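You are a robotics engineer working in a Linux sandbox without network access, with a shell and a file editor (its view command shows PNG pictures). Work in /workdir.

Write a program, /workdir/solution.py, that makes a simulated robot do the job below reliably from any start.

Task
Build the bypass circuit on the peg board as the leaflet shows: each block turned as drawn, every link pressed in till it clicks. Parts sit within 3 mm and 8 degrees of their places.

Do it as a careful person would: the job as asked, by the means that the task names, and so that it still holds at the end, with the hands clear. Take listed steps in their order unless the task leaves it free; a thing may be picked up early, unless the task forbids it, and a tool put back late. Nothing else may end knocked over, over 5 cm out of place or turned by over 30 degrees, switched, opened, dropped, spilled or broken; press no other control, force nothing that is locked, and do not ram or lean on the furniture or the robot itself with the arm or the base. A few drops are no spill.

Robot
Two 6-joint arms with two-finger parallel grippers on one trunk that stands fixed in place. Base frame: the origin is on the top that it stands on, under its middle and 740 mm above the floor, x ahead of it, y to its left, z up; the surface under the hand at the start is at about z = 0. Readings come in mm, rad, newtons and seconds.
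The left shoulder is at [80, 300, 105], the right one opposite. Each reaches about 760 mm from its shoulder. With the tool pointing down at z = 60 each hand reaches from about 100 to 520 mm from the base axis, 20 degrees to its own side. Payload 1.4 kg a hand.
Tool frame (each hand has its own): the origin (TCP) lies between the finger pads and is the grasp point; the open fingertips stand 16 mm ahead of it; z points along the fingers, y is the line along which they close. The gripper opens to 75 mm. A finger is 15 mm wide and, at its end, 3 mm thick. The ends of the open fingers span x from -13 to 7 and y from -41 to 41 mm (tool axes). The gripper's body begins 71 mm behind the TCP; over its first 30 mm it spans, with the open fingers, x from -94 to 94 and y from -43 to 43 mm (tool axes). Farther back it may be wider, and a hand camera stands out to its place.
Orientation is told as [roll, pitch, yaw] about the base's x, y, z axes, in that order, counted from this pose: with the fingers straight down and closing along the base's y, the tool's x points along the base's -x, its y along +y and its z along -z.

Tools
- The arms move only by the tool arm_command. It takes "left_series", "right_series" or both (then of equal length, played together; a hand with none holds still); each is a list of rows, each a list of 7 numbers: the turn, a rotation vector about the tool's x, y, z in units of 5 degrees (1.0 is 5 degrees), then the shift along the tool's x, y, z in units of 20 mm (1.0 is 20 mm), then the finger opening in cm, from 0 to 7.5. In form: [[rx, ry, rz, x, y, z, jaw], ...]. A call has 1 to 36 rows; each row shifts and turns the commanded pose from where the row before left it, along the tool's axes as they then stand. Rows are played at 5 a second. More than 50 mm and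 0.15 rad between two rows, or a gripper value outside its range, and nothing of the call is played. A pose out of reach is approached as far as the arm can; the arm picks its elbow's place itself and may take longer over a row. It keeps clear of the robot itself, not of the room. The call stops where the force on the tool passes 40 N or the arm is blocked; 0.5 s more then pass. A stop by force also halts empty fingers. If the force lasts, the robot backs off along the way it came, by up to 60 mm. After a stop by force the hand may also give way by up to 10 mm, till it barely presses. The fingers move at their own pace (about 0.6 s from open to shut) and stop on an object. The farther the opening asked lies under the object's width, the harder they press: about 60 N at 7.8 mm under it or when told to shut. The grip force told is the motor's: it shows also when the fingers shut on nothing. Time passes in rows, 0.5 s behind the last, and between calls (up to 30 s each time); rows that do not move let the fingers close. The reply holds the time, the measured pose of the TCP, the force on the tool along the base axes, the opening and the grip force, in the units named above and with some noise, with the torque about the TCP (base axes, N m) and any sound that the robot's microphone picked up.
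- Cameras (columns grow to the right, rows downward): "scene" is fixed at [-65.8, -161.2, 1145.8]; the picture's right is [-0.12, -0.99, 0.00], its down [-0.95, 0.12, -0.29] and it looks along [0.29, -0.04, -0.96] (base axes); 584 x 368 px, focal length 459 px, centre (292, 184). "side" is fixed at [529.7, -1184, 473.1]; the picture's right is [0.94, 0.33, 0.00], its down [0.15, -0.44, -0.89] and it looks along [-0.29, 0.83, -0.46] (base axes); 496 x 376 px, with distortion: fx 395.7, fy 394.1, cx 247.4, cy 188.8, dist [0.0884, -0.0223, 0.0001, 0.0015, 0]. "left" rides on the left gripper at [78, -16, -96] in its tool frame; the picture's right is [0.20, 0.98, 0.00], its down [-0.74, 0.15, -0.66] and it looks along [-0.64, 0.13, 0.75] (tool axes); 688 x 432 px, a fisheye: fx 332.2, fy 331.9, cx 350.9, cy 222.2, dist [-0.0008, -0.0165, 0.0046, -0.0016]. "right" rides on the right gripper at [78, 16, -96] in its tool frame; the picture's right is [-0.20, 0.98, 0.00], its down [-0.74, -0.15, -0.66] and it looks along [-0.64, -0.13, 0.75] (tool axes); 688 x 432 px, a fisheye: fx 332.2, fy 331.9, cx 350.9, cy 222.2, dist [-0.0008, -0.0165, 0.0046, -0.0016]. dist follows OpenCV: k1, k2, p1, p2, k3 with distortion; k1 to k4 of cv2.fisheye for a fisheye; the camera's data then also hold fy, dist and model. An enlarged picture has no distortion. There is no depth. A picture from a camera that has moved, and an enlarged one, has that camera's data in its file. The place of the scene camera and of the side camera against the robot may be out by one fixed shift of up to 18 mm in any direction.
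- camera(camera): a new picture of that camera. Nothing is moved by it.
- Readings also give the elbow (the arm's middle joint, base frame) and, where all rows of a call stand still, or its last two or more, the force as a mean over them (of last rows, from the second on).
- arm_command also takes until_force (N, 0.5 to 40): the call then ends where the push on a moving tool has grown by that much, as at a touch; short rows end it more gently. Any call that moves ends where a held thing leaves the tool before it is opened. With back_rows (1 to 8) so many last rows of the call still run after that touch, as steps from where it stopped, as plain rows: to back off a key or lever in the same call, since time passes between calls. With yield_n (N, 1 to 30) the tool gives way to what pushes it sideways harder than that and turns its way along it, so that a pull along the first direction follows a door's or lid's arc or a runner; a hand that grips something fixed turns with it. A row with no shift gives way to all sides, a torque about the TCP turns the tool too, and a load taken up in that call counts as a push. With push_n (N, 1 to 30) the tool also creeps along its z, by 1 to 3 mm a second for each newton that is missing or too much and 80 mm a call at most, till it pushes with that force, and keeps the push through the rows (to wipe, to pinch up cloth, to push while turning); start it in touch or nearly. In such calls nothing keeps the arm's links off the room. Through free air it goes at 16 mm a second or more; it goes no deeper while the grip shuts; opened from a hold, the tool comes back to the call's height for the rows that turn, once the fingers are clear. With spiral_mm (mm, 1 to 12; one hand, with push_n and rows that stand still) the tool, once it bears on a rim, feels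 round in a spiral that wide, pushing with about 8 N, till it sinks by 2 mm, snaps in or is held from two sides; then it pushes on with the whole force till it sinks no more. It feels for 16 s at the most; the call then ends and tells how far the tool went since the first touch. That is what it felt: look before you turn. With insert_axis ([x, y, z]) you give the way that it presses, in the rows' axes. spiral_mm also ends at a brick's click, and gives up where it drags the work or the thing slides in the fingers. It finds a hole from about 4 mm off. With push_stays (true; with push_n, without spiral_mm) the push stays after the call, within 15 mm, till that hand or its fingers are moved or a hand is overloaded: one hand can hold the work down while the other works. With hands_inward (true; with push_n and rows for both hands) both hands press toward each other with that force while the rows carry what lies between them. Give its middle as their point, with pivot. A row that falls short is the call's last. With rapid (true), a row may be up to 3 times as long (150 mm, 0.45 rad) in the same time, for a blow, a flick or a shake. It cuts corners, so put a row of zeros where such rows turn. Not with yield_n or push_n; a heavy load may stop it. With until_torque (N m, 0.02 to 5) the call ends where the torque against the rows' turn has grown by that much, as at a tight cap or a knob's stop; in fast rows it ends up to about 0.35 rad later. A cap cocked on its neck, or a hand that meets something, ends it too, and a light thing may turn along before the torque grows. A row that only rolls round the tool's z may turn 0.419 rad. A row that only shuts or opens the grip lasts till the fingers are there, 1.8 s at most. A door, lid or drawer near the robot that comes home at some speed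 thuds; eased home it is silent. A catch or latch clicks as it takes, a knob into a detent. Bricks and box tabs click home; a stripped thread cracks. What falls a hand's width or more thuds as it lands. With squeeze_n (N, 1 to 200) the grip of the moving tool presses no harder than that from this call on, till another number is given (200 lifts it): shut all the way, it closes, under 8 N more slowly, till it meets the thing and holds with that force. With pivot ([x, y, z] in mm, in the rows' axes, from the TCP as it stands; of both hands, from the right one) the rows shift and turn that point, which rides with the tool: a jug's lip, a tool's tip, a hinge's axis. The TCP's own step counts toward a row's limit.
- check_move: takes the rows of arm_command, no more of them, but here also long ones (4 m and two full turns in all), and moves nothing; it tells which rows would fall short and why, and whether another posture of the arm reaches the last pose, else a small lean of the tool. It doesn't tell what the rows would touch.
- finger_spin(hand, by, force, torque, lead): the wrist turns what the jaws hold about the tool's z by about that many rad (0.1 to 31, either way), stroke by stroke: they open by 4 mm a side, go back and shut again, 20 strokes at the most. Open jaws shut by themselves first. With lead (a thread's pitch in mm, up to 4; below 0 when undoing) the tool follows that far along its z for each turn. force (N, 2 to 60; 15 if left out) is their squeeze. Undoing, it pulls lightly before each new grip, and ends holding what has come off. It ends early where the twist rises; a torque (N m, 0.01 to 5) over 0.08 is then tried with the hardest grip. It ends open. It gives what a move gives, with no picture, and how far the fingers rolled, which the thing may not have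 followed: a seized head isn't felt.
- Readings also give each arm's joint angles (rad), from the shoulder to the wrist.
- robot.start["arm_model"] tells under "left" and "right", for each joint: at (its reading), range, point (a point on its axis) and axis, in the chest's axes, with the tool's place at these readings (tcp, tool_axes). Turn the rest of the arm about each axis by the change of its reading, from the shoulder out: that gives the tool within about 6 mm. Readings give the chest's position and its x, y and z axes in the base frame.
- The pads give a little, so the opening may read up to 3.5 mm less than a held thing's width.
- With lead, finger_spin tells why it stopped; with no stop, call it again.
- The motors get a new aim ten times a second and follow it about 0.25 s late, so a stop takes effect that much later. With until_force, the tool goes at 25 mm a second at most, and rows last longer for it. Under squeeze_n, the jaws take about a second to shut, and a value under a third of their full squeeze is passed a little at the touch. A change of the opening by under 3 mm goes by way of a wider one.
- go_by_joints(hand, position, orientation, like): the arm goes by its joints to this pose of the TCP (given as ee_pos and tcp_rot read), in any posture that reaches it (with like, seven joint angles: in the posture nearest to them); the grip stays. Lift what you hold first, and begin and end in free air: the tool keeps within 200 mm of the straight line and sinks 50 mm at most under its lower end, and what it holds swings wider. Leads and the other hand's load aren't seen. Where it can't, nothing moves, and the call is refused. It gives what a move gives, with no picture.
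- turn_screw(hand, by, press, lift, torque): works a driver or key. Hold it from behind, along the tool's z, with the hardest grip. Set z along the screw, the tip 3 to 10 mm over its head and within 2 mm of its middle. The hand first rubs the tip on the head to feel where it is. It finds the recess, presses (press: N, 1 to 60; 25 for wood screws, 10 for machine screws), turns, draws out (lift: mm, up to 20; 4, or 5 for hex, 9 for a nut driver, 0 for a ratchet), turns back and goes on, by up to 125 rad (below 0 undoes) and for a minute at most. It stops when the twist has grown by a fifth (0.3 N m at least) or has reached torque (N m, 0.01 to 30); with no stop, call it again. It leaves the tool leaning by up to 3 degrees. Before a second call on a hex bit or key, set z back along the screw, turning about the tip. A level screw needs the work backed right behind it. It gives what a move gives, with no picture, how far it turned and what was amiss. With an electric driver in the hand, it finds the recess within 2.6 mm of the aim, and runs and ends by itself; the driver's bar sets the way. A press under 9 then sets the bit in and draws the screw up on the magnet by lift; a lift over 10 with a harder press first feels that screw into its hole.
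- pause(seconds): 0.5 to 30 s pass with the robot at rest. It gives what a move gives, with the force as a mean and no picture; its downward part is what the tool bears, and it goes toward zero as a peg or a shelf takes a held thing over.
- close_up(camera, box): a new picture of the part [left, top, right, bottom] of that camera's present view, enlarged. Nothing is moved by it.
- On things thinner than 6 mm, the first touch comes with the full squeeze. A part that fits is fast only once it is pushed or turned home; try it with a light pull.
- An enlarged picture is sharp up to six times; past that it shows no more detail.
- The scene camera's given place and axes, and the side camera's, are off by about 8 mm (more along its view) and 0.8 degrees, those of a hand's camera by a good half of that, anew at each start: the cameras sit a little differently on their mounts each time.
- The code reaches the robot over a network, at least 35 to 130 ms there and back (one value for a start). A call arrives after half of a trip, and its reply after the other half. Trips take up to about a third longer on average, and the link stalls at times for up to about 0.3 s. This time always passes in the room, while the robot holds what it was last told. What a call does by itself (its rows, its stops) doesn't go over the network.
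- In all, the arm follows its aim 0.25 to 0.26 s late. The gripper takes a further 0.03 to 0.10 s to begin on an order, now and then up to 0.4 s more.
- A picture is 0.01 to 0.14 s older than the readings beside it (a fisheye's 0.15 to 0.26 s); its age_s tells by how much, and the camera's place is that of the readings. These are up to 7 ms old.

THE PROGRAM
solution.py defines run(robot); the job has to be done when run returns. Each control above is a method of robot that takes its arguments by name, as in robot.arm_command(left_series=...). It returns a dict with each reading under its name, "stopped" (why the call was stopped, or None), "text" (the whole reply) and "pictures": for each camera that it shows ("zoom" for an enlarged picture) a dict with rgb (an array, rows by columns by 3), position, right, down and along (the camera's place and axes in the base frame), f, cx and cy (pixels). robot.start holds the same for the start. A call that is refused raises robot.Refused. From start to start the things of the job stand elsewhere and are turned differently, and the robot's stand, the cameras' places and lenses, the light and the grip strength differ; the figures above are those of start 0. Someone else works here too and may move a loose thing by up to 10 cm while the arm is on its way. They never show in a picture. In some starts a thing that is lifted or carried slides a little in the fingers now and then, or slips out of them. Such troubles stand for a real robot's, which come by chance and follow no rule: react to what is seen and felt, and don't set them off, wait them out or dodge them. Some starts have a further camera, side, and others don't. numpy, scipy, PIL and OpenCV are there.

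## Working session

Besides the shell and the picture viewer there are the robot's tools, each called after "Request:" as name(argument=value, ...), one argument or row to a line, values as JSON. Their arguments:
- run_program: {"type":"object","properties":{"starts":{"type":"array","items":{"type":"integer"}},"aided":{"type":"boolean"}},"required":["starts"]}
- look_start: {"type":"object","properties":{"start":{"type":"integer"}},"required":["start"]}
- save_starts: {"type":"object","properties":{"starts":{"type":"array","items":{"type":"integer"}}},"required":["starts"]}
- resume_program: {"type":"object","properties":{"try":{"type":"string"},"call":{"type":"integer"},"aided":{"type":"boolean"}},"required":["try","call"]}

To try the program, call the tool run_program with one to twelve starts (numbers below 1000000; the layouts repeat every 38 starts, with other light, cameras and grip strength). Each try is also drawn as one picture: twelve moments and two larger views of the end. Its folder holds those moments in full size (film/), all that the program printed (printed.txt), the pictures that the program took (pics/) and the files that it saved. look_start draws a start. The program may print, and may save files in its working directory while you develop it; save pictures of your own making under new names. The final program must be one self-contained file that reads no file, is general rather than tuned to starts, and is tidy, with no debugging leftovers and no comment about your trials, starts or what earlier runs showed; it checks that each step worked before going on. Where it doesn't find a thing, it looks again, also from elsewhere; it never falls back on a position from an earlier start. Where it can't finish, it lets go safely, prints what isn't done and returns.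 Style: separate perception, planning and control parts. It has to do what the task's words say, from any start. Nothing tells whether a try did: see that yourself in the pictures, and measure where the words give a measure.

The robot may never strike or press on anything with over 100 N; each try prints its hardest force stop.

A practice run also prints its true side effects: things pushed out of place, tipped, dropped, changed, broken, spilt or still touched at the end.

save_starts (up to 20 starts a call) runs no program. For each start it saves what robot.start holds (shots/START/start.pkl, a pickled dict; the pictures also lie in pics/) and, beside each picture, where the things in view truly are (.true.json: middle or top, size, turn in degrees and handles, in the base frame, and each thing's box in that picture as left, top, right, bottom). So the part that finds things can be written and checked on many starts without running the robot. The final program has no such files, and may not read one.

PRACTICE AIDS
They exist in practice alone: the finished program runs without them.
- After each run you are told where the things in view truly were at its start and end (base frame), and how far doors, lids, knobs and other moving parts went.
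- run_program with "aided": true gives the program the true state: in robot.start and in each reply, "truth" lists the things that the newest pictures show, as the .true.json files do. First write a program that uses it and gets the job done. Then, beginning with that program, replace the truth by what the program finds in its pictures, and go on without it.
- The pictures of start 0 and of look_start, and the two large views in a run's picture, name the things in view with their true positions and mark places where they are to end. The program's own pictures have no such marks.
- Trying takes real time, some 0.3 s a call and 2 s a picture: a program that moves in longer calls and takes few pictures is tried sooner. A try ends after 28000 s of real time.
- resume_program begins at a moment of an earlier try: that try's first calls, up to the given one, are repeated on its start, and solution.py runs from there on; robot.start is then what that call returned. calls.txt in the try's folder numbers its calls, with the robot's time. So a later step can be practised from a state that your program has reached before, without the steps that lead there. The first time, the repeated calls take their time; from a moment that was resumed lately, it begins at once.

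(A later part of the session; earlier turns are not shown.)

```bash
cd /workdir && cat src/45_grasps.py src/50_planner.py src/60_control.py; cat dev/plansim.py
```

```text
# ======================================================================
# Planning: grasps and handovers
# ======================================================================

@dataclass(eq=False)
class Grasp:
    pose: np.ndarray          # of the tool, in the part's frame
    axis: int                 # the part's axis along which the fingers close
    width: float
    cost: float = 0.0


def grasps(kind, part_pose):
    """The ways to pinch a part from above, the best first."""
    down = -part_pose[2, :3]
    widths = kind.size - [0, 0, kind.is_link * PIN_LENGTH]
    found = []
    for axis, sign in itertools.product(range(3), (1, -1)):
        if abs(down[axis]) > np.sin(28 * DEG):
            continue
        closing = sign * np.eye(3)[axis]
        ahead = unit(down - down[axis] * np.eye(3)[axis])
        across = np.cross(closing, ahead)
        half_depth, half_length = np.abs([ahead, across]) @ widths / 2
        slides = (0, -3, 3) if half_length < 10 else (0,) if kind.is_link and axis == 2 else (0, -8, 8)
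        for lean, overlap, slide in itertools.product((0, -14, 14, -28, 26, -40), (1.0, 0.6), slides):
            axes = np.stack([across, closing, ahead], 1) @ rot_y(lean * DEG)
            lowest = max(ahead @ axes @ [x, 0, FINGERTIP] for x in (-7, 6))
            pad = across @ axes @ [-2, 0, 10]
            depth = overlap * min(2 * half_depth - 2.8, 13.0) - half_depth
            position = kind.centre + (depth - lowest) * ahead + (slide - pad) * across
            found.append(Grasp(pose(axes, position), axis, widths[axis],
                               (lean / 20) ** 2 + 5 * (1 - overlap) + 1.5 * bool(slide)))
    return sorted(found, key=lambda grasp: grasp.cost)


MEETING_TURNS = Rotation.random(1500, random_state=0).as_matrix()
MEETING_GAP, MEETING_RUN = 9.0, 45.0


def hands_fit(giver, given, taker, taken):
    """The room that two hands leave each other on one part, in the handover and on their ways out."""
    least = 10.0
    for give, take, back, forth in ((0, 1, 0, 0), (0, 1, 0, 12), (1, 0, 0, 0), (1, 0, 12, 0)):
        a = hand_bodies(giver, given.pose @ shift(0, 0, -back), given.width + 2 * MEETING_GAP * give)
        b = hand_bodies(taker, taken.pose @ shift(0, 0, -forth), taken.width + 2 * MEETING_GAP * take)
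        least = min(Room(a).clearance(b, least), Room(b).clearance(a, least))
    return least


def find_meeting(giver, given, taker, taken, room):
    """A pose in the air at which one arm can take a part from the other, or None."""
    options = []
    for position, rotation in itertools.product(((260, 0, 140), (330, 0, 140), (280, 0, 200)), MEETING_TURNS):
        place = pose(rotation, position)
        tools = place @ given.pose, place @ taken.pose
        if max(tool[2, 2] for tool in tools) > 0.2 or (tools[0][1, 2] - tools[1][1, 2]) * giver.side > 0:
            continue
        joints = [posture.joints_for(tool @ shift(0, 0, -back), 0.12)
                  for posture, tool in zip((giver, taker), tools) for back in (0, MEETING_RUN)]
        if all(angles is not None for angles in joints):
            options.append((position[2] / 100 + np.abs(np.array(joints)[:, 3:]).max(), place, joints))
    for _, place, joints in sorted(options, key=lambda option: option[0])[:40]:
        giving, taking = arm_bodies(giver.side, joints[0], 75), arm_bodies(taker.side, joints[2], 75)
        apart = min(Room(a).clearance(b[:6], 25) for a, b in ((giving, taking), (taking, giving)))
        if apart >= 25 and all(posture.clearance(room, angles, 15) >= 15
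                               for posture, angles in zip((giver, giver, taker, taker), joints)):
            return place
    return None


# ======================================================================
# Planning: which part goes where, by which hand
# ======================================================================

HOVER = 35.0
SPOT = Solid([(46 * np.cos(a), 46 * np.sin(a), z) for a in np.arange(12) * np.pi / 6 for z in (1, 20)], spacing=12.0)


def parked(side):
    return np.array([2.3 * side, 0.1, 1.6, 1.44, 0.0, 0.0])


def looking_width(grasp):
    """An opening at which the camera sees the whole part between the fingers."""
    return min(75.0, grasp.width + 44)


@dataclass(frozen=True)
class Care:
    """How much room a grasp has to leave."""
    gap: float                # between the open finger and the part
    clearance: float          # to everything else
    spares_loose_parts: bool = True


CARES = [Care(6.0, 1.5), Care(4.0, -0.5), Care(4.0, -1.0, False)]


@dataclass
class Delivery:
    """Where a held part goes: into a slot, onto the table, or to the other hand."""
    target: np.ndarray
    cost: float
    slot: Slot = None
    taken: Grasp = None


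@dataclass
class Plan:
    part: Part
    side: int
    grasp: Grasp
    care: Care
    hover: np.ndarray         # joint angles above the grasp
    cost: float


def resting(kind, part_pose):
    """The part laid squarely on the table at the origin, the same side up."""
    up = part_pose[2, :3]
    axis = np.argmax(np.abs(up))
    rotation = turn_onto(np.sign(up[axis]) * np.eye(3)[axis], np.array([0.0, 0.0, 1.0]))
    if up[axis] < 0 and axis == 2:
        rotation = rot_x(np.pi)
    centred = pose(rotation, -rotation @ kind.centre)
    return lifted(centred, -apply(centred, kind.bounds.corners)[:, 2].min())


class Planner:
    """Plans the next move of one part toward the open slots of its kind."""

    def __init__(self, layout, part, slots, joints, care):
        self.layout, self.part, self.kind, self.joints, self.care = layout, part, part.kind, joints, care
        self.others = [other.body for other in layout.loose if other is not part]
        self.slots = [slot for slot in slots if slot.kind is part.kind and self.is_free(layout.board @ slot.pose, -2.0)]
        self.postures = {side: Posture(side, layout.calibration.offsets(side)) for side in joints}
        self.rooms = {side: Room(layout.fixed_bodies() + self.others * care.spares_loose_parts
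                                 + arm_bodies(-side, parked(-side), 75), floor=-3.0) for side in joints}
        self.upright_grasps = [grasp for grasp in grasps(part.kind, np.eye(4)) if grasp.cost < 2.0]
        self.into_slot = functools.cache(self._into_slot)

    def is_free(self, part_pose, clearance, bodies=()):
        bodies = [*bodies, *self.others]
        return not bodies or Room(bodies).clearance([Body(self.kind.bounds, part_pose)], clearance) >= clearance

    def access(self, side, part_pose, grasp):
        """The cost and the hover posture of coming down on a grasp, or None."""
        posture, tool = self.postures[side], part_pose @ grasp.pose
        low, high = posture.joints_for(tool), posture.joints_for(lifted(tool, HOVER))
        if low is None or high is None:
            return None
        gap = replace(posture, opening=grasp.width + 2 * self.care.gap).clearance(self.rooms[side], low, 5.0)
        if gap < self.care.clearance or replace(posture, opening=looking_width(grasp)).clearance(
                self.rooms[side], high, 5.0) < self.care.clearance + 2:
            return None
        return 0.6 * (5.0 - gap) + 0.3 * abs(low[5]) + 1.5 * max(0.0, 0.9 - high[2]), high

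    def _into_slot(self, side, grasp):
        """The best way to seat the part as it is held, or None."""
        if self.kind.is_link and grasp.axis != 1:
            return None
        options = []
        for slot, yaw in itertools.product(self.slots, np.arange(0, 6, self.kind.period)):
            target = self.layout.board @ slot.pose @ pose(rot_z(yaw))
            if access := self.access(side, target, grasp):
                options.append(Delivery(target, access[0], slot))
        return min(options, key=lambda option: option.cost, default=None)

    def spots(self, near):
        """Free places on the table, those first that are near a point and the board."""
        places = self.layout.open_table
        order = np.argsort(np.linalg.norm(places - near[:2], axis=1)
                           + 1.5 * np.linalg.norm(places - self.layout.board[:2, 3], axis=1))
        room = Room(self.layout.fixed_bodies() + self.others)
        return (place for place in places[order] if room.clearance([Body(SPOT, shift(*place, 0))], 1.0) >= 1.0)

    def onto_table(self, side, grasp, rest, onward):
        """A free place where the part can be set down in this rest, or None.

        With `onward`, a hand must be able to seat it from there.
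        """
        if (rest @ grasp.pose)[2, 2] > -0.7:
            return None
        seating = [(other, next_grasp) for next_grasp in self.upright_grasps * onward for other in self.postures
                   if self.into_slot(other, next_grasp)]
        if onward and not seating:
            return None
        middle = np.array([330.0, 200.0 * side])
        for place in self.spots(self.part.centre if onward else middle):
            options = []
            for yaw in np.arange(12) * np.pi / 6:
                target = flat_pose(*place, yaw) @ rest
                if self.postures[side].joints_for(lifted(target @ grasp.pose, HOVER + 20), 0.15) is None:
                    continue
                costs = [next_grasp.cost for other, next_grasp in seating if self.postures[other].joints_for(
                    lifted(target @ next_grasp.pose, HOVER + 20), 0.25) is not None]
                if costs or not onward:
                    options.append((min(costs, default=0.0), yaw, target))
            for _, _, target in sorted(options, key=lambda option: option[:2]):
                if self.access(side, target, grasp) and (
                        not onward or any(self.access(other, target, next_grasp) for other, next_grasp in seating)):
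                    return Delivery(target, 8.0)
        return None

    def to_other_hand(self, side, grasp):
        """A handover after which the other hand can stand the part upright, or None."""
        takes = [taken for taken in self.upright_grasps if taken.axis != grasp.axis
                 and (not self.kind.is_link or 0 in (taken.axis, grasp.axis))]
        room = Room(self.layout.fixed_bodies(), floor=25.0)
        for taken in sorted(takes, key=lambda taken: taken.cost + 3 * (self.into_slot(-side, taken) is None)):
            if hands_fit(side, grasp, -side, taken) > 1.5:
                meeting = find_meeting(self.postures[side], grasp, self.postures[-side], taken, room)
                if meeting is not None:
                    return Delivery(meeting, 8.0, taken=taken)
        return None

    def ways(self):
        """The kinds of delivery as functions of side and grasp, the best first."""
        rest, upright = resting(self.kind, self.part.pose), resting(self.kind, np.eye(4))
        relay = functools.partial(self.onto_table, rest=upright, onward=True)
        aside = [functools.partial(self.onto_table, rest=attitude, onward=False) for attitude in (upright, rest)]
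        if self.part.pose[2, 2] > 0.8:
            return [self.into_slot, relay, aside[0]]
        return [self.into_slot, relay, aside[0], self.to_other_hand, aside[1]]

    def delivery(self, side, grasp, may_seat=True, may_hand_over=True):
        """What to do with the part as it is now held, or None."""
        ways = [way for way in self.ways() if (may_seat or way != self.into_slot)
                and (may_hand_over or way != self.to_other_hand)]
        return next(filter(None, (way(side, grasp) for way in ways)), None)

    def plan(self, direct_only=False):
        """The grasp that leads to the best delivery, or None."""
        picks = []
        for grasp in grasps(self.kind, self.part.pose):
            for side in self.postures:
                if direct_only and picks and grasp.cost > 2.0:
                    continue
                if access := self.access(side, self.part.pose, grasp):
                    travel = np.abs(access[1] - self.joints[side]).max()
                    cost = grasp.cost + access[0] + 0.8 * min(travel, 1.5)
                    picks.append(Plan(self.part, side, grasp, self.care, access[1], cost))
        picks.sort(key=lambda pick: pick.cost)
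        direct = [replace(pick, cost=pick.cost + delivery.cost) for pick in picks[:40]
                  if (delivery := self.into_slot(pick.side, pick.grasp))]
        best = min(direct, key=lambda pick: pick.cost, default=None)
        if direct_only or (best and best.cost < picks[0].cost + 8):
            return best
        for way in self.ways()[1:]:
            for pick in picks[:40 if way == self.to_other_hand else 6]:
                if way(pick.side, pick.grasp):
                    return replace(pick, cost=pick.cost + 8)
        return best


# ======================================================================
# Control: the arms and their cameras
# ======================================================================

class Arm:
    """One arm: where it truly is, and the calls that move it."""

    def __init__(self, rig, name):
        self.rig, self.name, self.side = rig, name, SIDES[name]
        self.jaw = 75.0
        self.load = None
        self.play = np.zeros(6)
        self.motor_joints = None

    def read(self, reply):
        told = pose(Rotation.from_euler("xyz", reply[self.name + "_tcp_rot"]).as_matrix() @ DOWN,
                    reply[self.name + "_ee_pos"])
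        joints = solve_joints(self.side, told)
        if joints is None:
            angles = np.array(reply[self.name + "_joint angles"])[[0, 1, 3, 4, 5, 6]] - [0, 0, 0, 0, np.pi / 2, 0]
            joints = angles * [-self.side, 1, 1, 1, self.side, self.side]
        if self.motor_joints is not None:
            self.play = np.clip(self.play - (joints - self.motor_joints), -BACKLASH, BACKLASH)
        self.motor_joints = joints
        self.opening = reply[self.name + "_grip_width"]
        self.force = np.array(reply[self.name + "_ft_force"])

    @property
    def link_joints(self):
        return self.motor_joints + self.play

    @property
    def joints(self):
        return self.link_joints + self.rig.calibration.offsets(self.side)

    @property
    def tool(self):
        return forward(self.side, self.joints)

    @property
    def camera(self):
        return self.rig.calibration.camera(self.side, self.link_joints)

    @property
    def posture(self):
        return Posture(self.side, self.rig.calibration.offsets(self.side), self.opening, self.load)

    def send(self, rows, **options):
        """Play rows; the reason if they were stopped, else None."""
        for first in range(0, len(rows), 36):
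            reply = self.rig.call("arm_command", **{self.name + "_series": rows[first:first + 36]}, **options)
            if reply["stopped"]:
                return reply["stopped"]
        return None

    def follow(self, path, **options):
        """Go through a list of joint angles, one row for each."""
        lead = self.motor_joints - self.joints
        poses = [forward(self.side, joints + lead) for joints in [self.joints, *path]]
        steps = [pose_twist(inverse(a) @ b) / ([5 * DEG] * 3 + [20] * 3) for a, b in zip(poses, poses[1:])]
        return self.send([[*map(float, step), self.jaw / 10] for step in steps], **options)

    def line(self, target, step=15.0, **options):
        path = line_path(self.posture, self.tool, target, step, spare=-0.04)
        return "out of reach" if path is None else self.follow(path, **options)

    def set_jaw(self, opening, **options):
        self.jaw = float(np.clip(opening, 0, 75))
        return self.send([[0, 0, 0, 0, 0, 0, self.jaw / 10]] * 2, **options)

    def picture(self):
        return Picture(self.rig.robot.camera(camera=self.name)["pictures"][self.name])


class Rig:
    """The robot as a whole."""

    def __init__(self, robot):
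        self.robot = robot
        self.calibration = Calibration()
        self.arms = [Arm(self, name) for name in SIDES]
        self.read(robot.start)

    def read(self, reply):
        self.reply = reply
        for arm in self.arms:
            arm.read(reply)

    def call(self, name, **arguments):
        self.read(getattr(self.robot, name)(**arguments))
        return self.reply


from data import *
def layout(n):
    d=pickle.load(open(f'/tmp/lay{n}.pkl','rb')); C=Calibration(); C.state=d['state']; L=Layout(C); L.rack=d['rack']; L.leaflet=d['leaflet']
    L.clutter=[Body(Solid(c,spacing=20.),np.eye(4),5.) for c in d['clutter']]
    T=truth(n); L.loose=[Part(NAME[k],p,1.) for k,p in d['loose'] if k=='long link'][:4]
    for t in T:
        k=NAME[t['name']]; m=[p for kk,p in d['loose'] if kk==k.name and np.hypot(*(apply(p,k.centre)[:2]-t['centre'][:2]))<12 and (att(p)=='up')==(t['tilt']<30)]
        L.loose.append(Part(k,m[0] if m else flat_pose(*t['centre'][:2],t['yaw']*DEG),1.))
    L.open_table=np.mgrid[100:520:25,-650:600:25].reshape(2,-1).T.astype(float); return L
def sim(n):
    L=layout(n); J={s:parked(s) for s in (1,-1)}; log=''; t0=time.time(); tp=0
    def move(side,q,op,load=None,skip=None):
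        nonlocal log,tp
        t=time.time(); room=Room(L.fixed_bodies()+[p.body for p in L.loose]+arm_bodies(-side,J[-side],75),floor=18.); path=find_path(Posture(side,np.zeros(6),op,load),room,J[side],q); tp+=time.time()-t
        if path is None: log+='!NOPATH '
        elif load:
            z=max(forward(side,j)[2,3] for j in path)
            if z>130: log+=f'^{z:.0f}'
        J[side]=q
    for step in (2,3,4):
        for it in range(40):
            slots=[s for s in SLOTS if s.step==step and s not in L.filled]; parts=[p for p in L.loose if any(s.kind is p.kind for s in slots)]
            if not parts: break
            plan=None
            for care in CARES:
                for direct in (True,False):
                    for p in parts:
                        plan=Planner(L,p,slots,J,care).plan(direct)
                        if plan: break
                    if plan: break
                if plan: break
            if not plan: log+=f'STUCK{[(p.kind.name,p.centre.round(),att(p.pose)) for p in parts]} '; [L.loose.remove(p) for p in parts]; break
            s,g,p=plan.side,plan.grasp,plan.part; log+='LR'[s<0]+('' if care is CARES[0] else f'c{CARES.index(care)}')+('' if g.cost<1 else f'({g.cost:.0f})')
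            if np.any(J[-s]!=parked(-s)): move(-s,parked(-s),75)
            move(s,plan.hover,looking_width(g)); L.loose.remove(p); d=Planner(L,p,slots,J,care).delivery(s,g)
            if d and d.taken:
                log+='H'; move(s,solve_joints(s,d.target@g.pose),g.width,Body(p.kind.bounds,inverse(g.pose))); move(-s,solve_joints(-s,d.target@d.taken.pose@shift(0,0,-MEETING_RUN)),40)
                J[-s]=solve_joints(-s,d.target@d.taken.pose); J[s]=solve_joints(s,d.target@g.pose@shift(0,0,-MEETING_RUN)); move(s,parked(s),g.width+18); s,g=-s,d.taken; d=Planner(L,p,slots,J,care).delivery(s,g,may_hand_over=False)
            if not d: log+='NODELIV '; continue
            move(s,solve_joints(s,lifted(d.target@g.pose,HOVER)),g.width,Body(p.kind.bounds,inverse(g.pose)))
            if d.slot: L.filled.append(d.slot); log+=' '
            else: L.loose.insert(0,Part(p.kind,d.target,1.)); log+='>'
    print(n,len(L.filled),'%.0fs/%.0fs'%(time.time()-t0,tp),log,flush=True)
if __name__=='__main__':
    for n in sys.argv[1:]: sim(int(n))
```

```bash
cd /workdir && cat dev/expbase.py dev/exp1.py dev/exp2.py dev/build.py dev/env.py dev/data.py dev/t4.py dev/showlog.py
```

```text
import pickle
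np.set_printoptions(precision=2,suppress=True,linewidth=170)
OUT=open('out.txt','w'); LOG=[]
def P(*a): print(*a,file=OUT,flush=True)
def goq(A,q): return A.follow(joint_path(A.side,A.joints,np.array(q,float),30))
def go(A,T): return goq(A,solve_joints(A.side,T))
def down(x,y,z,yaw): return pose(rot_z(yaw)@DOWN,(x,y,z))
def up(T,z): return shift(0,0,z)@T
def cov(f): return np.linalg.inv(f.information+np.diag(1/spread(30,30,100,100)**2))
def fingers(A,pic):
    M=A.rig.calibration.mount(A.side); f=fit_pose([(finger_silhouette(A.opening),inverse(M))],[(pic,M)],M,spread(.35,.35,3.5,3.5),reaches=(8,5,3,1.5,.8,.6))
    J=twist_adjoint(M); A.rig.calibration.see_fingers(A.side,inverse(M)@f.pose@inverse(M),J@cov(f)@J.T)
def twist_adjoint(T):
    R=T[:3,:3]; return np.block([[R,np.zeros((3,3))],[np.cross(T[:3,3],R.T).T,R]])
def board_members(placed): return [(PLATE,np.eye(4))]+[(PEG,shift(s.x,s.y,12)) for s in SLOTS[:10] if s not in placed]+[(s.kind.shape,s.pose) for s in placed]
def see_board(A,pic,placed,first=False):
    C=A.rig.calibration; cam=A.camera; B=C.board(); M=board_members(placed); bl=gripper_blockers(A.tool,A.opening,1.5)
    if A.load: bl.append((A.load[0].bounds,A.tool@A.load[1],1.5))
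    if first:
        G=[(s,inverse(cam)@B@f) for s,f in M]
        c=search_poses(G,(pic,cam),cam,twist_grid((9*DEG,1.5*DEG),(9*DEG,1.5*DEG),(7.5*DEG,2.5*DEG),0,0,(16,8)),8,bl,best=5)
        f=max([fit_pose(G,[(pic,cam)],cam,spread(6,6,20,20),bl,reaches=(8,5,3,1.5,1),start=s) for s in c],key=lambda f:f.support); B=f.pose@inverse(cam)@B
    f=fit_pose(M,[(pic,cam)],B,spread(.7,.7,2,2),bl,reaches=(3,2,1,.8))
    ok=C.see_board(A.side,A.link_joints,inverse(cam)@f.pose,cov(f)); P('board',ok,round(f.support,2),f.count,pose_twist(inverse(B)@f.pose)*[57,57,57,1,1,1],C.state[:3])
    LOG.append(('board',pic,cam,M,f.pose,bl)); return A.camera@inverse(cam)@f.pose
def shot(A): A.rig.call('pause',seconds=.5); return A.picture()
def stairs(A,T,hs):
    for h in hs:
        A.line(up(T,h),5); e=A.tool[:3,3]-T[:3,3]; P('  stair',h,e,turn_vector(T[:3,:3].T@A.tool[:3,:3])/DEG)
import pickle
np.set_printoptions(precision=2,suppress=True,linewidth=170)
OUT=open('out.txt','w'); LOG=[]
def P(*a): print(*a,file=OUT,flush=True)
def goq(A,q): return A.follow(joint_path(A.side,A.joints,np.array(q,float),30))
def go(A,T): return goq(A,solve_joints(A.side,T))
def down(x,y,z,yaw): return pose(rot_z(yaw)@DOWN,(x,y,z))
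def up(T,z): return shift(0,0,z)@T
def cov(f): return np.linalg.inv(f.information+np.diag(1/spread(30,30,100,100)**2))
def fingers(A,pic):
    M=A.rig.calibration.mount(A.side); f=fit_pose([(finger_silhouette(A.opening),inverse(M))],[(pic,M)],M,spread(.35,.35,3.5,3.5),reaches=(8,5,3,1.5,.8,.6))
    J=twist_adjoint(M); A.rig.calibration.see_fingers(A.side,inverse(M)@f.pose@inverse(M),J@cov(f)@J.T)
def twist_adjoint(T):
    R=T[:3,:3]; return np.block([[R,np.zeros((3,3))],[np.cross(T[:3,3],R.T).T,R]])
def board_members(placed): return [(PLATE,np.eye(4))]+[(PEG,shift(s.x,s.y,10)) for s in SLOTS[:10] if s not in placed]+[(s.kind.shape,s.pose) for s in placed]
def see_board(A,pic,placed,first=False):
    C=A.rig.calibration; cam=A.camera; B=C.board(); M=board_members(placed); bl=gripper_blockers(A.tool,A.opening,1.5)
    if A.load: bl.append((A.load[0].bounds,A.tool@A.load[1],1.5))
    if first:
        G=[(s,inverse(cam)@B@f) for s,f in M]
        c=search_poses(G,(pic,cam),cam,twist_grid((9*DEG,1.5*DEG),(9*DEG,1.5*DEG),(7.5*DEG,2.5*DEG),0,0,(16,8)),8,bl,best=5)
        f=max([fit_pose(G,[(pic,cam)],cam,spread(6,6,20,20),bl,reaches=(8,5,3,1.5,1),start=s) for s in c],key=lambda f:f.support); B=f.pose@inverse(cam)@B
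    f=fit_pose(M,[(pic,cam)],B,spread(.7,.7,2,2),bl,reaches=(3,2,1,.8))
    ok=C.see_board(A.side,A.link_joints,inverse(cam)@f.pose,cov(f)); P('board',ok,round(f.support,2),f.count,pose_twist(inverse(B)@f.pose)*[57,57,57,1,1,1],C.state[:3])
    LOG.append(('board',pic,cam,M,f.pose,bl)); return A.camera@inverse(cam)@f.pose
def shot(A): A.rig.call('pause',seconds=.5); return A.picture()
def stairs(A,T,hs):
    for h in hs:
        A.line(up(T,h),5); e=A.tool[:3,3]-T[:3,3]; P('  stair',h,e,turn_vector(T[:3,:3].T@A.tool[:3,:3])/DEG)
def pick(A,kind,x,y,slot):
    best=None; B=A.rig.calibration.board()
    az=np.arctan2(y-300*A.side,x-60); go(A,down(x,y,70,az)); pic=shot(A); cam=A.camera; bl=gripper_blockers(A.tool,A.opening); fs=[]
    for yaw in np.arange(0,kind.period-.01,np.pi/6):
        for s in search_poses([(kind.shape,np.eye(4))],(pic,cam),flat_pose(x,y,yaw),twist_grid(0,0,(15*DEG,5*DEG),(12,1.5),(12,1.5),0),3,bl,best=1):
            fs.append(fit_pose([(kind.shape,np.eye(4))],[(pic,cam)],s,spread(1,8,5,2),bl))
    f=max(fs,key=lambda f:f.support); T=f.pose; P(kind.name,round(f.support,2),T[:3,3],turn_vector(T[:3,:3])/DEG); LOG.append(('part',pic,cam,[(kind.shape,np.eye(4))],T,bl))
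    T=flat_pose(*T[:2,3],yaw_of(T),T[2,3]); c=[]
    for a in np.arange(0,360,180 if kind.is_link else 90)*DEG:
        G=flat_pose(0,0,a)@pose(DOWN,(-2,0,25 if kind.is_link else 21))
        for b in np.arange(0,6.2,kind.period):
            S=slot.pose@flat_pose(0,0,b); qs=[A.posture.joints_for(X) for X in (T@G,up(T@G,40),B@S@G,up(B@S@G,30))]
            if all(q is not None for q in qs): c.append((max(abs(q[5]) for q in qs),G,S))
    _,G,S=min(c,key=lambda c:c[0]); A.jaw=kind.size[1]+16; go(A,up(T@G,40)); stairs(A,T@G,(12,4,0)); A.set_jaw(0); P('held',A.opening,A.rig.reply[A.name+'_grasp_force'],A.force)
    A.load=(kind,inverse(G)); A.line(up(A.tool,50)); return S
def place(A,S,placed,gap):
    kind=A.load[0]; B=A.rig.calibration.board(); go(A,up(B@S@inverse(A.load[1]),40)); A.line(up(B@S@inverse(A.load[1]),gap+12))
    for h in ((7,),(4,2,1)):
        pic=shot(A); bl=gripper_blockers(A.tool,A.opening,.7); f=fit_pose([(kind.shape,np.eye(4))],[(pic,A.camera)],A.tool@A.load[1],np.array([1*DEG,3*DEG,1*DEG,2,1.5,2]),bl)
        LOG.append(('held',pic,A.camera,[(kind.shape,np.eye(4))],f.pose,bl)); H=inverse(A.tool)@f.pose; P('inhand',round(f.support,2),f.count,pose_twist(inverse(A.load[1])@H)*[57,57,57,1,1,1],A.opening); A.load=(kind,H)
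        B=see_board(A,pic,placed); T=B@S@inverse(H); P('  off',A.tool[:3,3]-T[:3,3]); stairs(A,T,[gap+x for x in h])
    for k in range(24):
        st=A.follow([solve_joints(A.side,up(A.tool,-1))]*3); r=A.rig.reply; m=r[A.name+'_mean force']
        P('  push',k,A.tool[:3,3]-T[:3,3],m,A.opening,st,[x for x in r if not x.startswith(('left','right','chest')) and x not in('stopped','text','clock','pictures')],r.get('sound',''))
        if abs(m[2])>(36 if kind.is_link else 14) or st: break
    P(r['text']); LOG.append(('in',shot(A),A.camera,[(kind.shape,np.eye(4))],A.tool@H,[]))
    A.line(up(A.tool,k*.3)); A.load=None; A.set_jaw(kind.size[1]+12); A.line(up(A.tool,50)); A.set_jaw(75)
def run(robot):
    rig=Rig(robot); L,R=rig.arms; rig.calibration.state[:2]=305,-5; placed=[]
    try:
        for A in rig.arms:
            fingers(A,Picture(robot.start['pictures'][A.name])); goq(A,[A.joints[0],-.2,1.8,1.45,0,0])
        goq(R,[-1.5,-.2,1.8,1.45,0,0])
        for k,(x,y,z,a) in enumerate([(300,10,150,-.9),(290,20,110,.4),(320,20,110,-2.2)]):
            go(L,down(x,y,z,a)@pose(rot_y(.0))); see_board(L,shot(L),placed,k==0)
        for kind,x,y,slot in [(INLET,151,14,SLOTS[0]),(TEE,201,474,SLOTS[1]),(WHITE_LINK,116,-96,SLOTS[14])]:
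            S=pick(L,kind,x,y,slot); place(L,S,placed,6 if kind.is_link else 7); placed.append(slot)
            see_board(L,shot(L),placed)
    finally:
        pickle.dump([(n,vars(p),c,[(visible_outline(m,b,T,c)[0],T)]) for n,p,c,m,T,b in LOG],open('log.pkl','wb'))
def zoom(A,p,half=55):
    pic=A.picture(); u=pic.project(apply(inverse(A.camera),p)); z=Picture(A.rig.robot.close_up(camera=A.name,box=[float(x) for x in (u[0]-half,max(0,u[1]-half),u[0]+half,u[1]+half)])['pictures']['zoom']); return z
def find(A,kind,guesses):
    pic=shot(A); cam=A.camera; bl=gripper_blockers(A.tool,A.opening); fs=[]; M=[(kind.shape,np.eye(4))]
    for g in guesses:
        F=flat_pose(g[0,3],g[1,3],0); MM=[(kind.shape,inverse(F)@g)]
        for s in search_poses(MM,(pic,cam),F,twist_grid(0,0,(15*DEG,5*DEG),(15,1.5),(15,1.5),0),3,bl,best=2): fs.append(fit_pose(M,[(pic,cam)],s@inverse(F)@g,spread(3,3,3,3),bl))
    f=max(fs,key=lambda f:f.support); P('found',[round(x.support,2) for x in fs],f.pose[:3,3],f.pose[2,:3]); LOG.append(('part',pic,cam,M,f.pose,bl))
    LOG.append(('zoom',zoom(A,apply(f.pose,kind.centre)),cam,M,f.pose,[])); return f.pose
def run(robot):
    rig=Rig(robot); L,R=rig.arms; rig.calibration.state[:2]=358,148; K=WHITE_LINK; room=Room(MAST+ARM_PLATES+[Body(box((480,-200,0),(700,400,300)),np.eye(4),0)])
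    try:
        for A in rig.arms:
            fingers(A,Picture(robot.start['pictures'][A.name])); goq(A,[A.joints[0],-.2,1.8,1.45,0,0])
        goq(R,[-.5,-.2,1.8,1.45,0,0])
        for k,(x,y,z,a) in enumerate([(340,165,150,-.4),(320,165,110,.5),(320,165,110,-1.3)]):
            go(L,down(x,y,z,a)); see_board(L,shot(L),[],k==0)
        goq(L,[.5,-.2,1.8,1.45,0,0])
        for k,(x,y,z,a) in enumerate([(290,50,140,1.1),(310,50,110,1.3)]):
            go(R,down(x,y,z,a)@pose(rot_y(-.25))); see_board(R,shot(R),[],k==0)
        for x,y,guess in [(305,-4,[flat_pose(305,-4,-15*DEG,18)@pose(rot_x(np.pi))]),(300,-224,[flat_pose(300,-224,a*DEG,6)@pose(rot_x(np.pi/2))@shift(0,0,-12) for a in (-43,137)])]:
            az=np.arctan2(y+300,x-60); go(R,down(x,y,90,az)); go(R,down(x+30*np.cos(az),y+30*np.sin(az),60,az)); T=find(R,K,guess)
            go(R,down(x,y,50,az+.9)); T=find(R,K,[T])
            t=time.time(); opts=[]
            for g in grasps(K,T):
                if g.axis!=(0 if y>-100 else 2) or g.cost>.1 or R.posture.joints_for(T@g.pose) is None: continue
                for g2 in grasps(K,np.eye(4)):
                    if g2.cost>2.1 or g2.axis==g.axis or (g2.axis==0)==(g.axis==0): continue
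                    c=hands_fit(R.side,g,L.side,g2)
                    if c>1.5: opts.append((g2.cost-c,g,g2))
            P('opts',[round(o[0],1) for o in opts],time.time()-t)
            for _,g,g2 in sorted(opts,key=lambda o:o[0]):
                place=find_meeting(R.posture,g,L.posture,g2,room)
                if place is not None: break
            P('meeting',time.time()-t,place[:3,3],(place@g.pose)[:3,2],(place@g2.pose)[:3,2])
            R.jaw=g.width+12; go(R,up(T@g.pose,40)); stairs(R,T@g.pose,(12,4,1,0)); R.set_jaw(0); P('held',R.opening); H=inverse(R.tool)@T; R.line(up(R.tool,70))
            P(go(R,place@inverse(H))); L.jaw=g2.width+18; X=R.tool@H; P(go(L,X@g2.pose@shift(0,0,-110))); P(L.line(X@g2.pose@shift(0,0,-45)))
            pic=shot(L); bl=gripper_blockers(L.tool,L.opening)+gripper_blockers(R.tool,R.opening,0)[1:]; M=[(K.shape,np.eye(4))]
            fs=[fit_pose(M,[(pic,L.camera)],X,spread(2,2,6,6),bl,start=s) for s in search_poses(M,(pic,L.camera),X,twist_grid(0,0,0,(12,2),(12,2),(12,3)),3,bl)]
            f=max(fs,key=lambda f:f.support); P('meet',f.support,f.count,pose_twist(inverse(X)@f.pose)); LOG.append(('meet',pic,L.camera,M,f.pose,bl)); X=f.pose
            for d in (20,8,3,0): P(L.line(X@g2.pose@shift(0,0,-d),5,until_force=10),(inverse(X@g2.pose)@L.tool)[:3,3],L.force,R.force)
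            LOG.append(('at',shot(L),L.camera,M,X,[])); L.set_jaw(0); P('took',L.opening,L.force,R.force); R.set_jaw(g.width+18); P(R.line(R.tool@shift(0,0,-45)),L.opening)
            H=inverse(g2.pose); LOG.append(('has',shot(L),L.camera,M,L.tool@H,[])); goq(R,[-.5,-.2,1.8,1.45,0,0]); R.set_jaw(75)
            S=max([flat_pose(200,30 if y>-100 else 100,a) for a in np.arange(0,6.2,.3)],key=lambda S:-9 if solve_joints(1,S@g2.pose) is None else -abs(solve_joints(1,S@g2.pose)[5]))
            go(L,up(S@g2.pose,50)); stairs(L,S@g2.pose,(12,5,3)); P(L.line(up(L.tool,-8),1,until_force=3),L.tool[2,3]-(S@g2.pose)[2,3],L.force); L.set_jaw(g2.width+12); L.line(up(L.tool,50)); L.set_jaw(75)
            find(L,K,[S]); goq(L,[.5,-.2,1.8,1.45,0,0])
    finally:
        pickle.dump([(n,vars(p),c,[(visible_outline(m,b,T,c)[0],T)]) for n,p,c,m,T,b in LOG],open('log.pkl','wb'))
import time
import glob,sys
def source(): return ''.join(open(f).read() for f in sorted(glob.glob('/workdir/src/*.py')))
def load(g):
    for f in sorted(glob.glob('/workdir/src/*.py')): exec(compile(open(f).read(),f,'exec'),g)
if __name__=='__main__':
    s=source().rstrip()+'\n'
    for f in sys.argv[1:]: s+='\n\n'+open(f).read()
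    open('/workdir/solution.py','w').write(s); print(len(s.splitlines()),'lines')
import sys,pickle,glob,json,time; sys.path.insert(0,'/workdir/dev')
import build; build.load(globals())
from mont import mont
np.set_printoptions(precision=2,suppress=True,linewidth=170)
def overlay(pic,cam,members,group,blockers=(),img=None,col=(0,0,255),k=1):
    if img is None: img=cv2.resize(np.ascontiguousarray(pic.rgb[...,::-1]),None,fx=k,fy=k,interpolation=cv2.INTER_CUBIC)
    p,t,s=visible_outline(members,blockers,group,cam); uv=pic.project(apply(inverse(cam)@group,p))
    for u in uv[pic.contains(uv)]: cv2.circle(img,tuple(int(x) for x in ((u+.5)*k-.5)*16),12,col,-1,cv2.LINE_AA,4)
    return img
def att(T): return 'up' if T[2,2]>.8 else 'down' if T[2,2]<-.8 else 'lie'
from env import *
def tiles(n):
    t=pickle.load(open(glob.glob(f'/workdir/runs/00[567]_start{n}/tiles.pkl')[0],'rb')); return [Picture(c) for c in t]
def truth(n):
    seen={}
    for f in glob.glob(f'/workdir/shots/{n}/pics/*.true.json'):
        for t in json.load(open(f))['things']: seen[(t['name'],tuple(t['centre']))]=t
    return list(seen.values())
def start(n): return pickle.load(open(f'/workdir/shots/{n}/start.pkl','rb'))
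NAME={k.name:k for k in KINDS}
def scene(n):
    import os
    f=f'/tmp/scene{n}.pkl'
    if not os.path.exists(f):
        t=pickle.load(open(glob.glob(f'/workdir/runs/00[567]_start{n}/tiles.pkl')[0],'rb')); c=t[0]; k=int(np.ceil(c['position'][2]/c['f']/1.1))
        H,W=c['rgb'].shape[:2]; out=cv2.resize(c['rgb'],None,fx=k,fy=k,interpolation=cv2.INTER_CUBIC)
        U,V=np.meshgrid((np.arange(W*k)+.5-c['cx']*k)/(c['f']*k),(np.arange(H*k)+.5-c['cy']*k)/(c['f']*k))
        for z in t[1:]:
            u=(U*z['f']+z['cx']-.5).astype('f4'); v=(V*z['f']+z['cy']-.5).astype('f4'); h,w=z['rgb'].shape[:2]; m=(u>0)&(u<w-1)&(v>0)&(v<h-1)
            out[m]=cv2.remap(z['rgb'],u,v,cv2.INTER_CUBIC)[m]
        pickle.dump({**c,'rgb':out,'f':c['f']*k,'cx':c['cx']*k,'cy':c['cy']*k},open(f,'wb'))
    return Picture(pickle.load(open(f,'rb')))
from data import *
big=pickle.load(open('/tmp/big2.pkl','rb'))
for n in map(int,sys.argv[1:]):
    t0=time.time(); p=scene(n); cam,B,Rk,Lf,off=big[n]; X=inverse(levelled(off)); cam=X@cam; T=truth(n); B=X@levelled(B)
    C=Calibration(); C.state[:3]=B[0,3],B[1,3],yaw_of(B); L=Layout(C); v=(p,cam)
    arms=[b for s in (1,-1) for b in arm_bodies(s,np.array([2.3*s,.1,1.6,1.44,0,0]),75)]
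    L.see_fixed_things(v,arms); t1=time.time(); top,seen=L.see_parts(v,arms,*WORKSPACE,4.); bad=[]; red=0; G=[]
    for q in seen:
        k=q.kind; c=q.centre; m=[t for t in T if t['name']==k.name and np.hypot(*(c[:2]-t['centre'][:2]))<12]
        s=f'{k.name[:3]}({c[0]:.0f},{c[1]:.0f})'+str(np.array(q.dbg))
        if m:
            t=m[0]; T.remove(t); G.append(q.dbg); dy=wrap(yaw_of(q.pose)-t['yaw']*DEG-np.pi*(k is TEE),k.period)/DEG
            ta='up' if t['tilt']<30 else 'lie' if t['tilt']<150 else 'down'
            if abs(dy)>6 or ta!=att(q.pose): bad.append(s+f' YAW{dy:.0f} {ta}->{att(q.pose)}')
        elif k is RED_LINK: red+=1; G.append(q.dbg)
        else: bad.append(s)
    print(n,'%.0f+%.0fs'%(t1-t0,time.time()-t1),L.rack is not None,L.leaflet is not None,len(L.clutter),'red',red,np.min(G,0),'BAD',*bad,'MISS',*[(t['name'][:3],t['centre'][:2],round(float(top.share_shown(np.array(t['centre']),25)),2)) for t in T],flush=True)
    im=(top.rgb*(.55+.45*top.shown[...,None])).astype('u1')[::-1,::-1,::-1].copy()
    for q in seen: cv2.circle(im,(int((WORKSPACE[1][1]-q.centre[1])/2),int((WORKSPACE[1][0]-q.centre[0])/2)),17,(255,0,255),1)
    cv2.imwrite(f'/tmp/top{n}.png',im)
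    pickle.dump(dict(state=C.state,rack=L.rack,leaflet=L.leaflet,clutter=[b.solid.corners for b in L.clutter],loose=[(q.kind.name,q.pose) for q in seen]),open(f'/tmp/lay{n}.pkl','wb'))
from env import *
def load(run):
    out=[]
    for n,v,c,L in pickle.load(open(f'/workdir/runs/{run}/log.pkl','rb')):
        p=Picture.__new__(Picture); p.__dict__.update(v); out.append((n,p,c,L))
    return out
def draw(p,c,L,k=2,crop=None,dots=True):
    im=cv2.resize(p.rgb[...,::-1].copy(),None,fx=k,fy=k,interpolation=cv2.INTER_CUBIC); U=[]
    for pts,T in L:
        uv=p.project(apply(inverse(c)@T,pts)); uv=uv[p.contains(uv)]; U.append(uv)
        if dots:
            for u in uv: cv2.circle(im,tuple(int(x) for x in ((u+.5)*k-.5)*16),12,(0,0,255),-1,cv2.LINE_AA,4)
    if crop:
        m=np.clip(np.vstack(U).mean(0),crop,[p.width-crop,p.height-crop])*k; im=im[int(m[1]-crop*k):int(m[1]+crop*k),int(m[0]-crop*k):int(m[0]+crop*k)]
    return im
```

```bash
cd /workdir/dev && export OMP_NUM_THREADS=1 && (python3 plansim.py 0 2 4 5 6 8 9 10 11 > /tmp/a.txt 2>&1 & python3 plansim.py 12 13 14 15 16 17 18 19 > /tmp/b.txt 2>&1; wait; cat /tmp/a.txt /tmp/b.txt)
```

```text
0 16 5s/1s R^149 R R STUCK[('tee block', array([ 167., -288.,    9.]), 'up')] R R R R R(2) L!NOPATH >R R R(2) R R R R(4)>R^130 R(4)>R STUCK[('long link', array([ 568., -676.,   12.]), 'up')] 
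2 19 5s/2s R R R(2) R R(2) R R(2) R R L(2)>R(2) R(2) R(2) R R R R R R R(4)H^287^174>R STUCK[('short link', array([ 143., -357.,   12.]), 'up')] 
4 19 6s/2s R R R R R R(2) R R R(2) R>R R R R R(4) R R R R R(2)>R STUCK[('short link', array([ 561., -686.,   13.]), 'up')] 
5 20 6s/2s L L R L(3)>L L(2) L L R L^150 L R R(2) R R R R(2) R RH^178^148>L LH^162^148>R R(2)>R 
6 20 5s/2s R R L>R L(6)>R R(2) R R(2) R(2) R R R(2) R R R R(2) R R R R R(4) 
8 19 6s/2s L(2) R R(2) L>R R R R R R STUCK[('elbow block', array([626., -58.,   8.]), 'up')] R R R R(2) R(2) R R RH^164^153>R RH^159^148>R R(2)>R(2) 
9 20 4s/1s R R R R(2) R R R R R R(2) R R(4) R R R R R R R R(2)>R 
10 19 4s/1s L L L L>L L L L L L L(2) R L R R R L L R L(4) STUCK[('short link', array([ 610., -271.,   13.]), 'up')] 
11 19 6s/2s R R R R(4) R R(2) R R R R(2) R R R R R R R R(2)H^170^151>R RH^183^153>R STUCK[('short link', array([ 617., -572.,   12.]), 'up')] 
12 20 4s/2s L(2)^199 L(2) L L(4) R L L L(2) L(2) R(2) R R R(2) R R R R R L(2) RH^190!NOPATH ^148>R 
13 19 5s/1s R R R L(4)^136>R R R R R L>R R(4) R(2) R R R R R R R R STUCK[('short link', array([ 149., -328.,   12.]), 'up')] 
14 20 8s/2s R R L>R R(4) R R R R R R R R(4) R R R R(2) R R RH^218^166>R RH^156^174>R 
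15 19 7s/2s L L L(2) L L L L L L L>L(2) R(4)^213 R R R L L L(2) RH^243^210 RH^150^168 STUCK[('long link', array([ 170., -291.,   12.]), 'up')] 
16 19 5s/2s R R(2) R L(2)>R R R R R R(4) L>R R R R R R R R R(2)>R R(4)>R 
17 19 7s/2s L L L L>L L L L L L>L(2) STUCK[('elbow block', array([145., 278.,   8.]), 'up')] L(2) L R R L R R R^135>R RH^196^154>L RH^186^142 
18 19 4s/1s R R R(2) L>R R(2) R R R R R(6) R R R(3) R R R(2) R R R 
19 18 5s/1s R(2) L(2) L STUCK[('tee block', array([145., 297.,   9.]), 'up')] L(2) L L L R R R R L L R R R R(2) R STUCK[('short link', array([ 166., -324.,   12.]), 'up')] 
```

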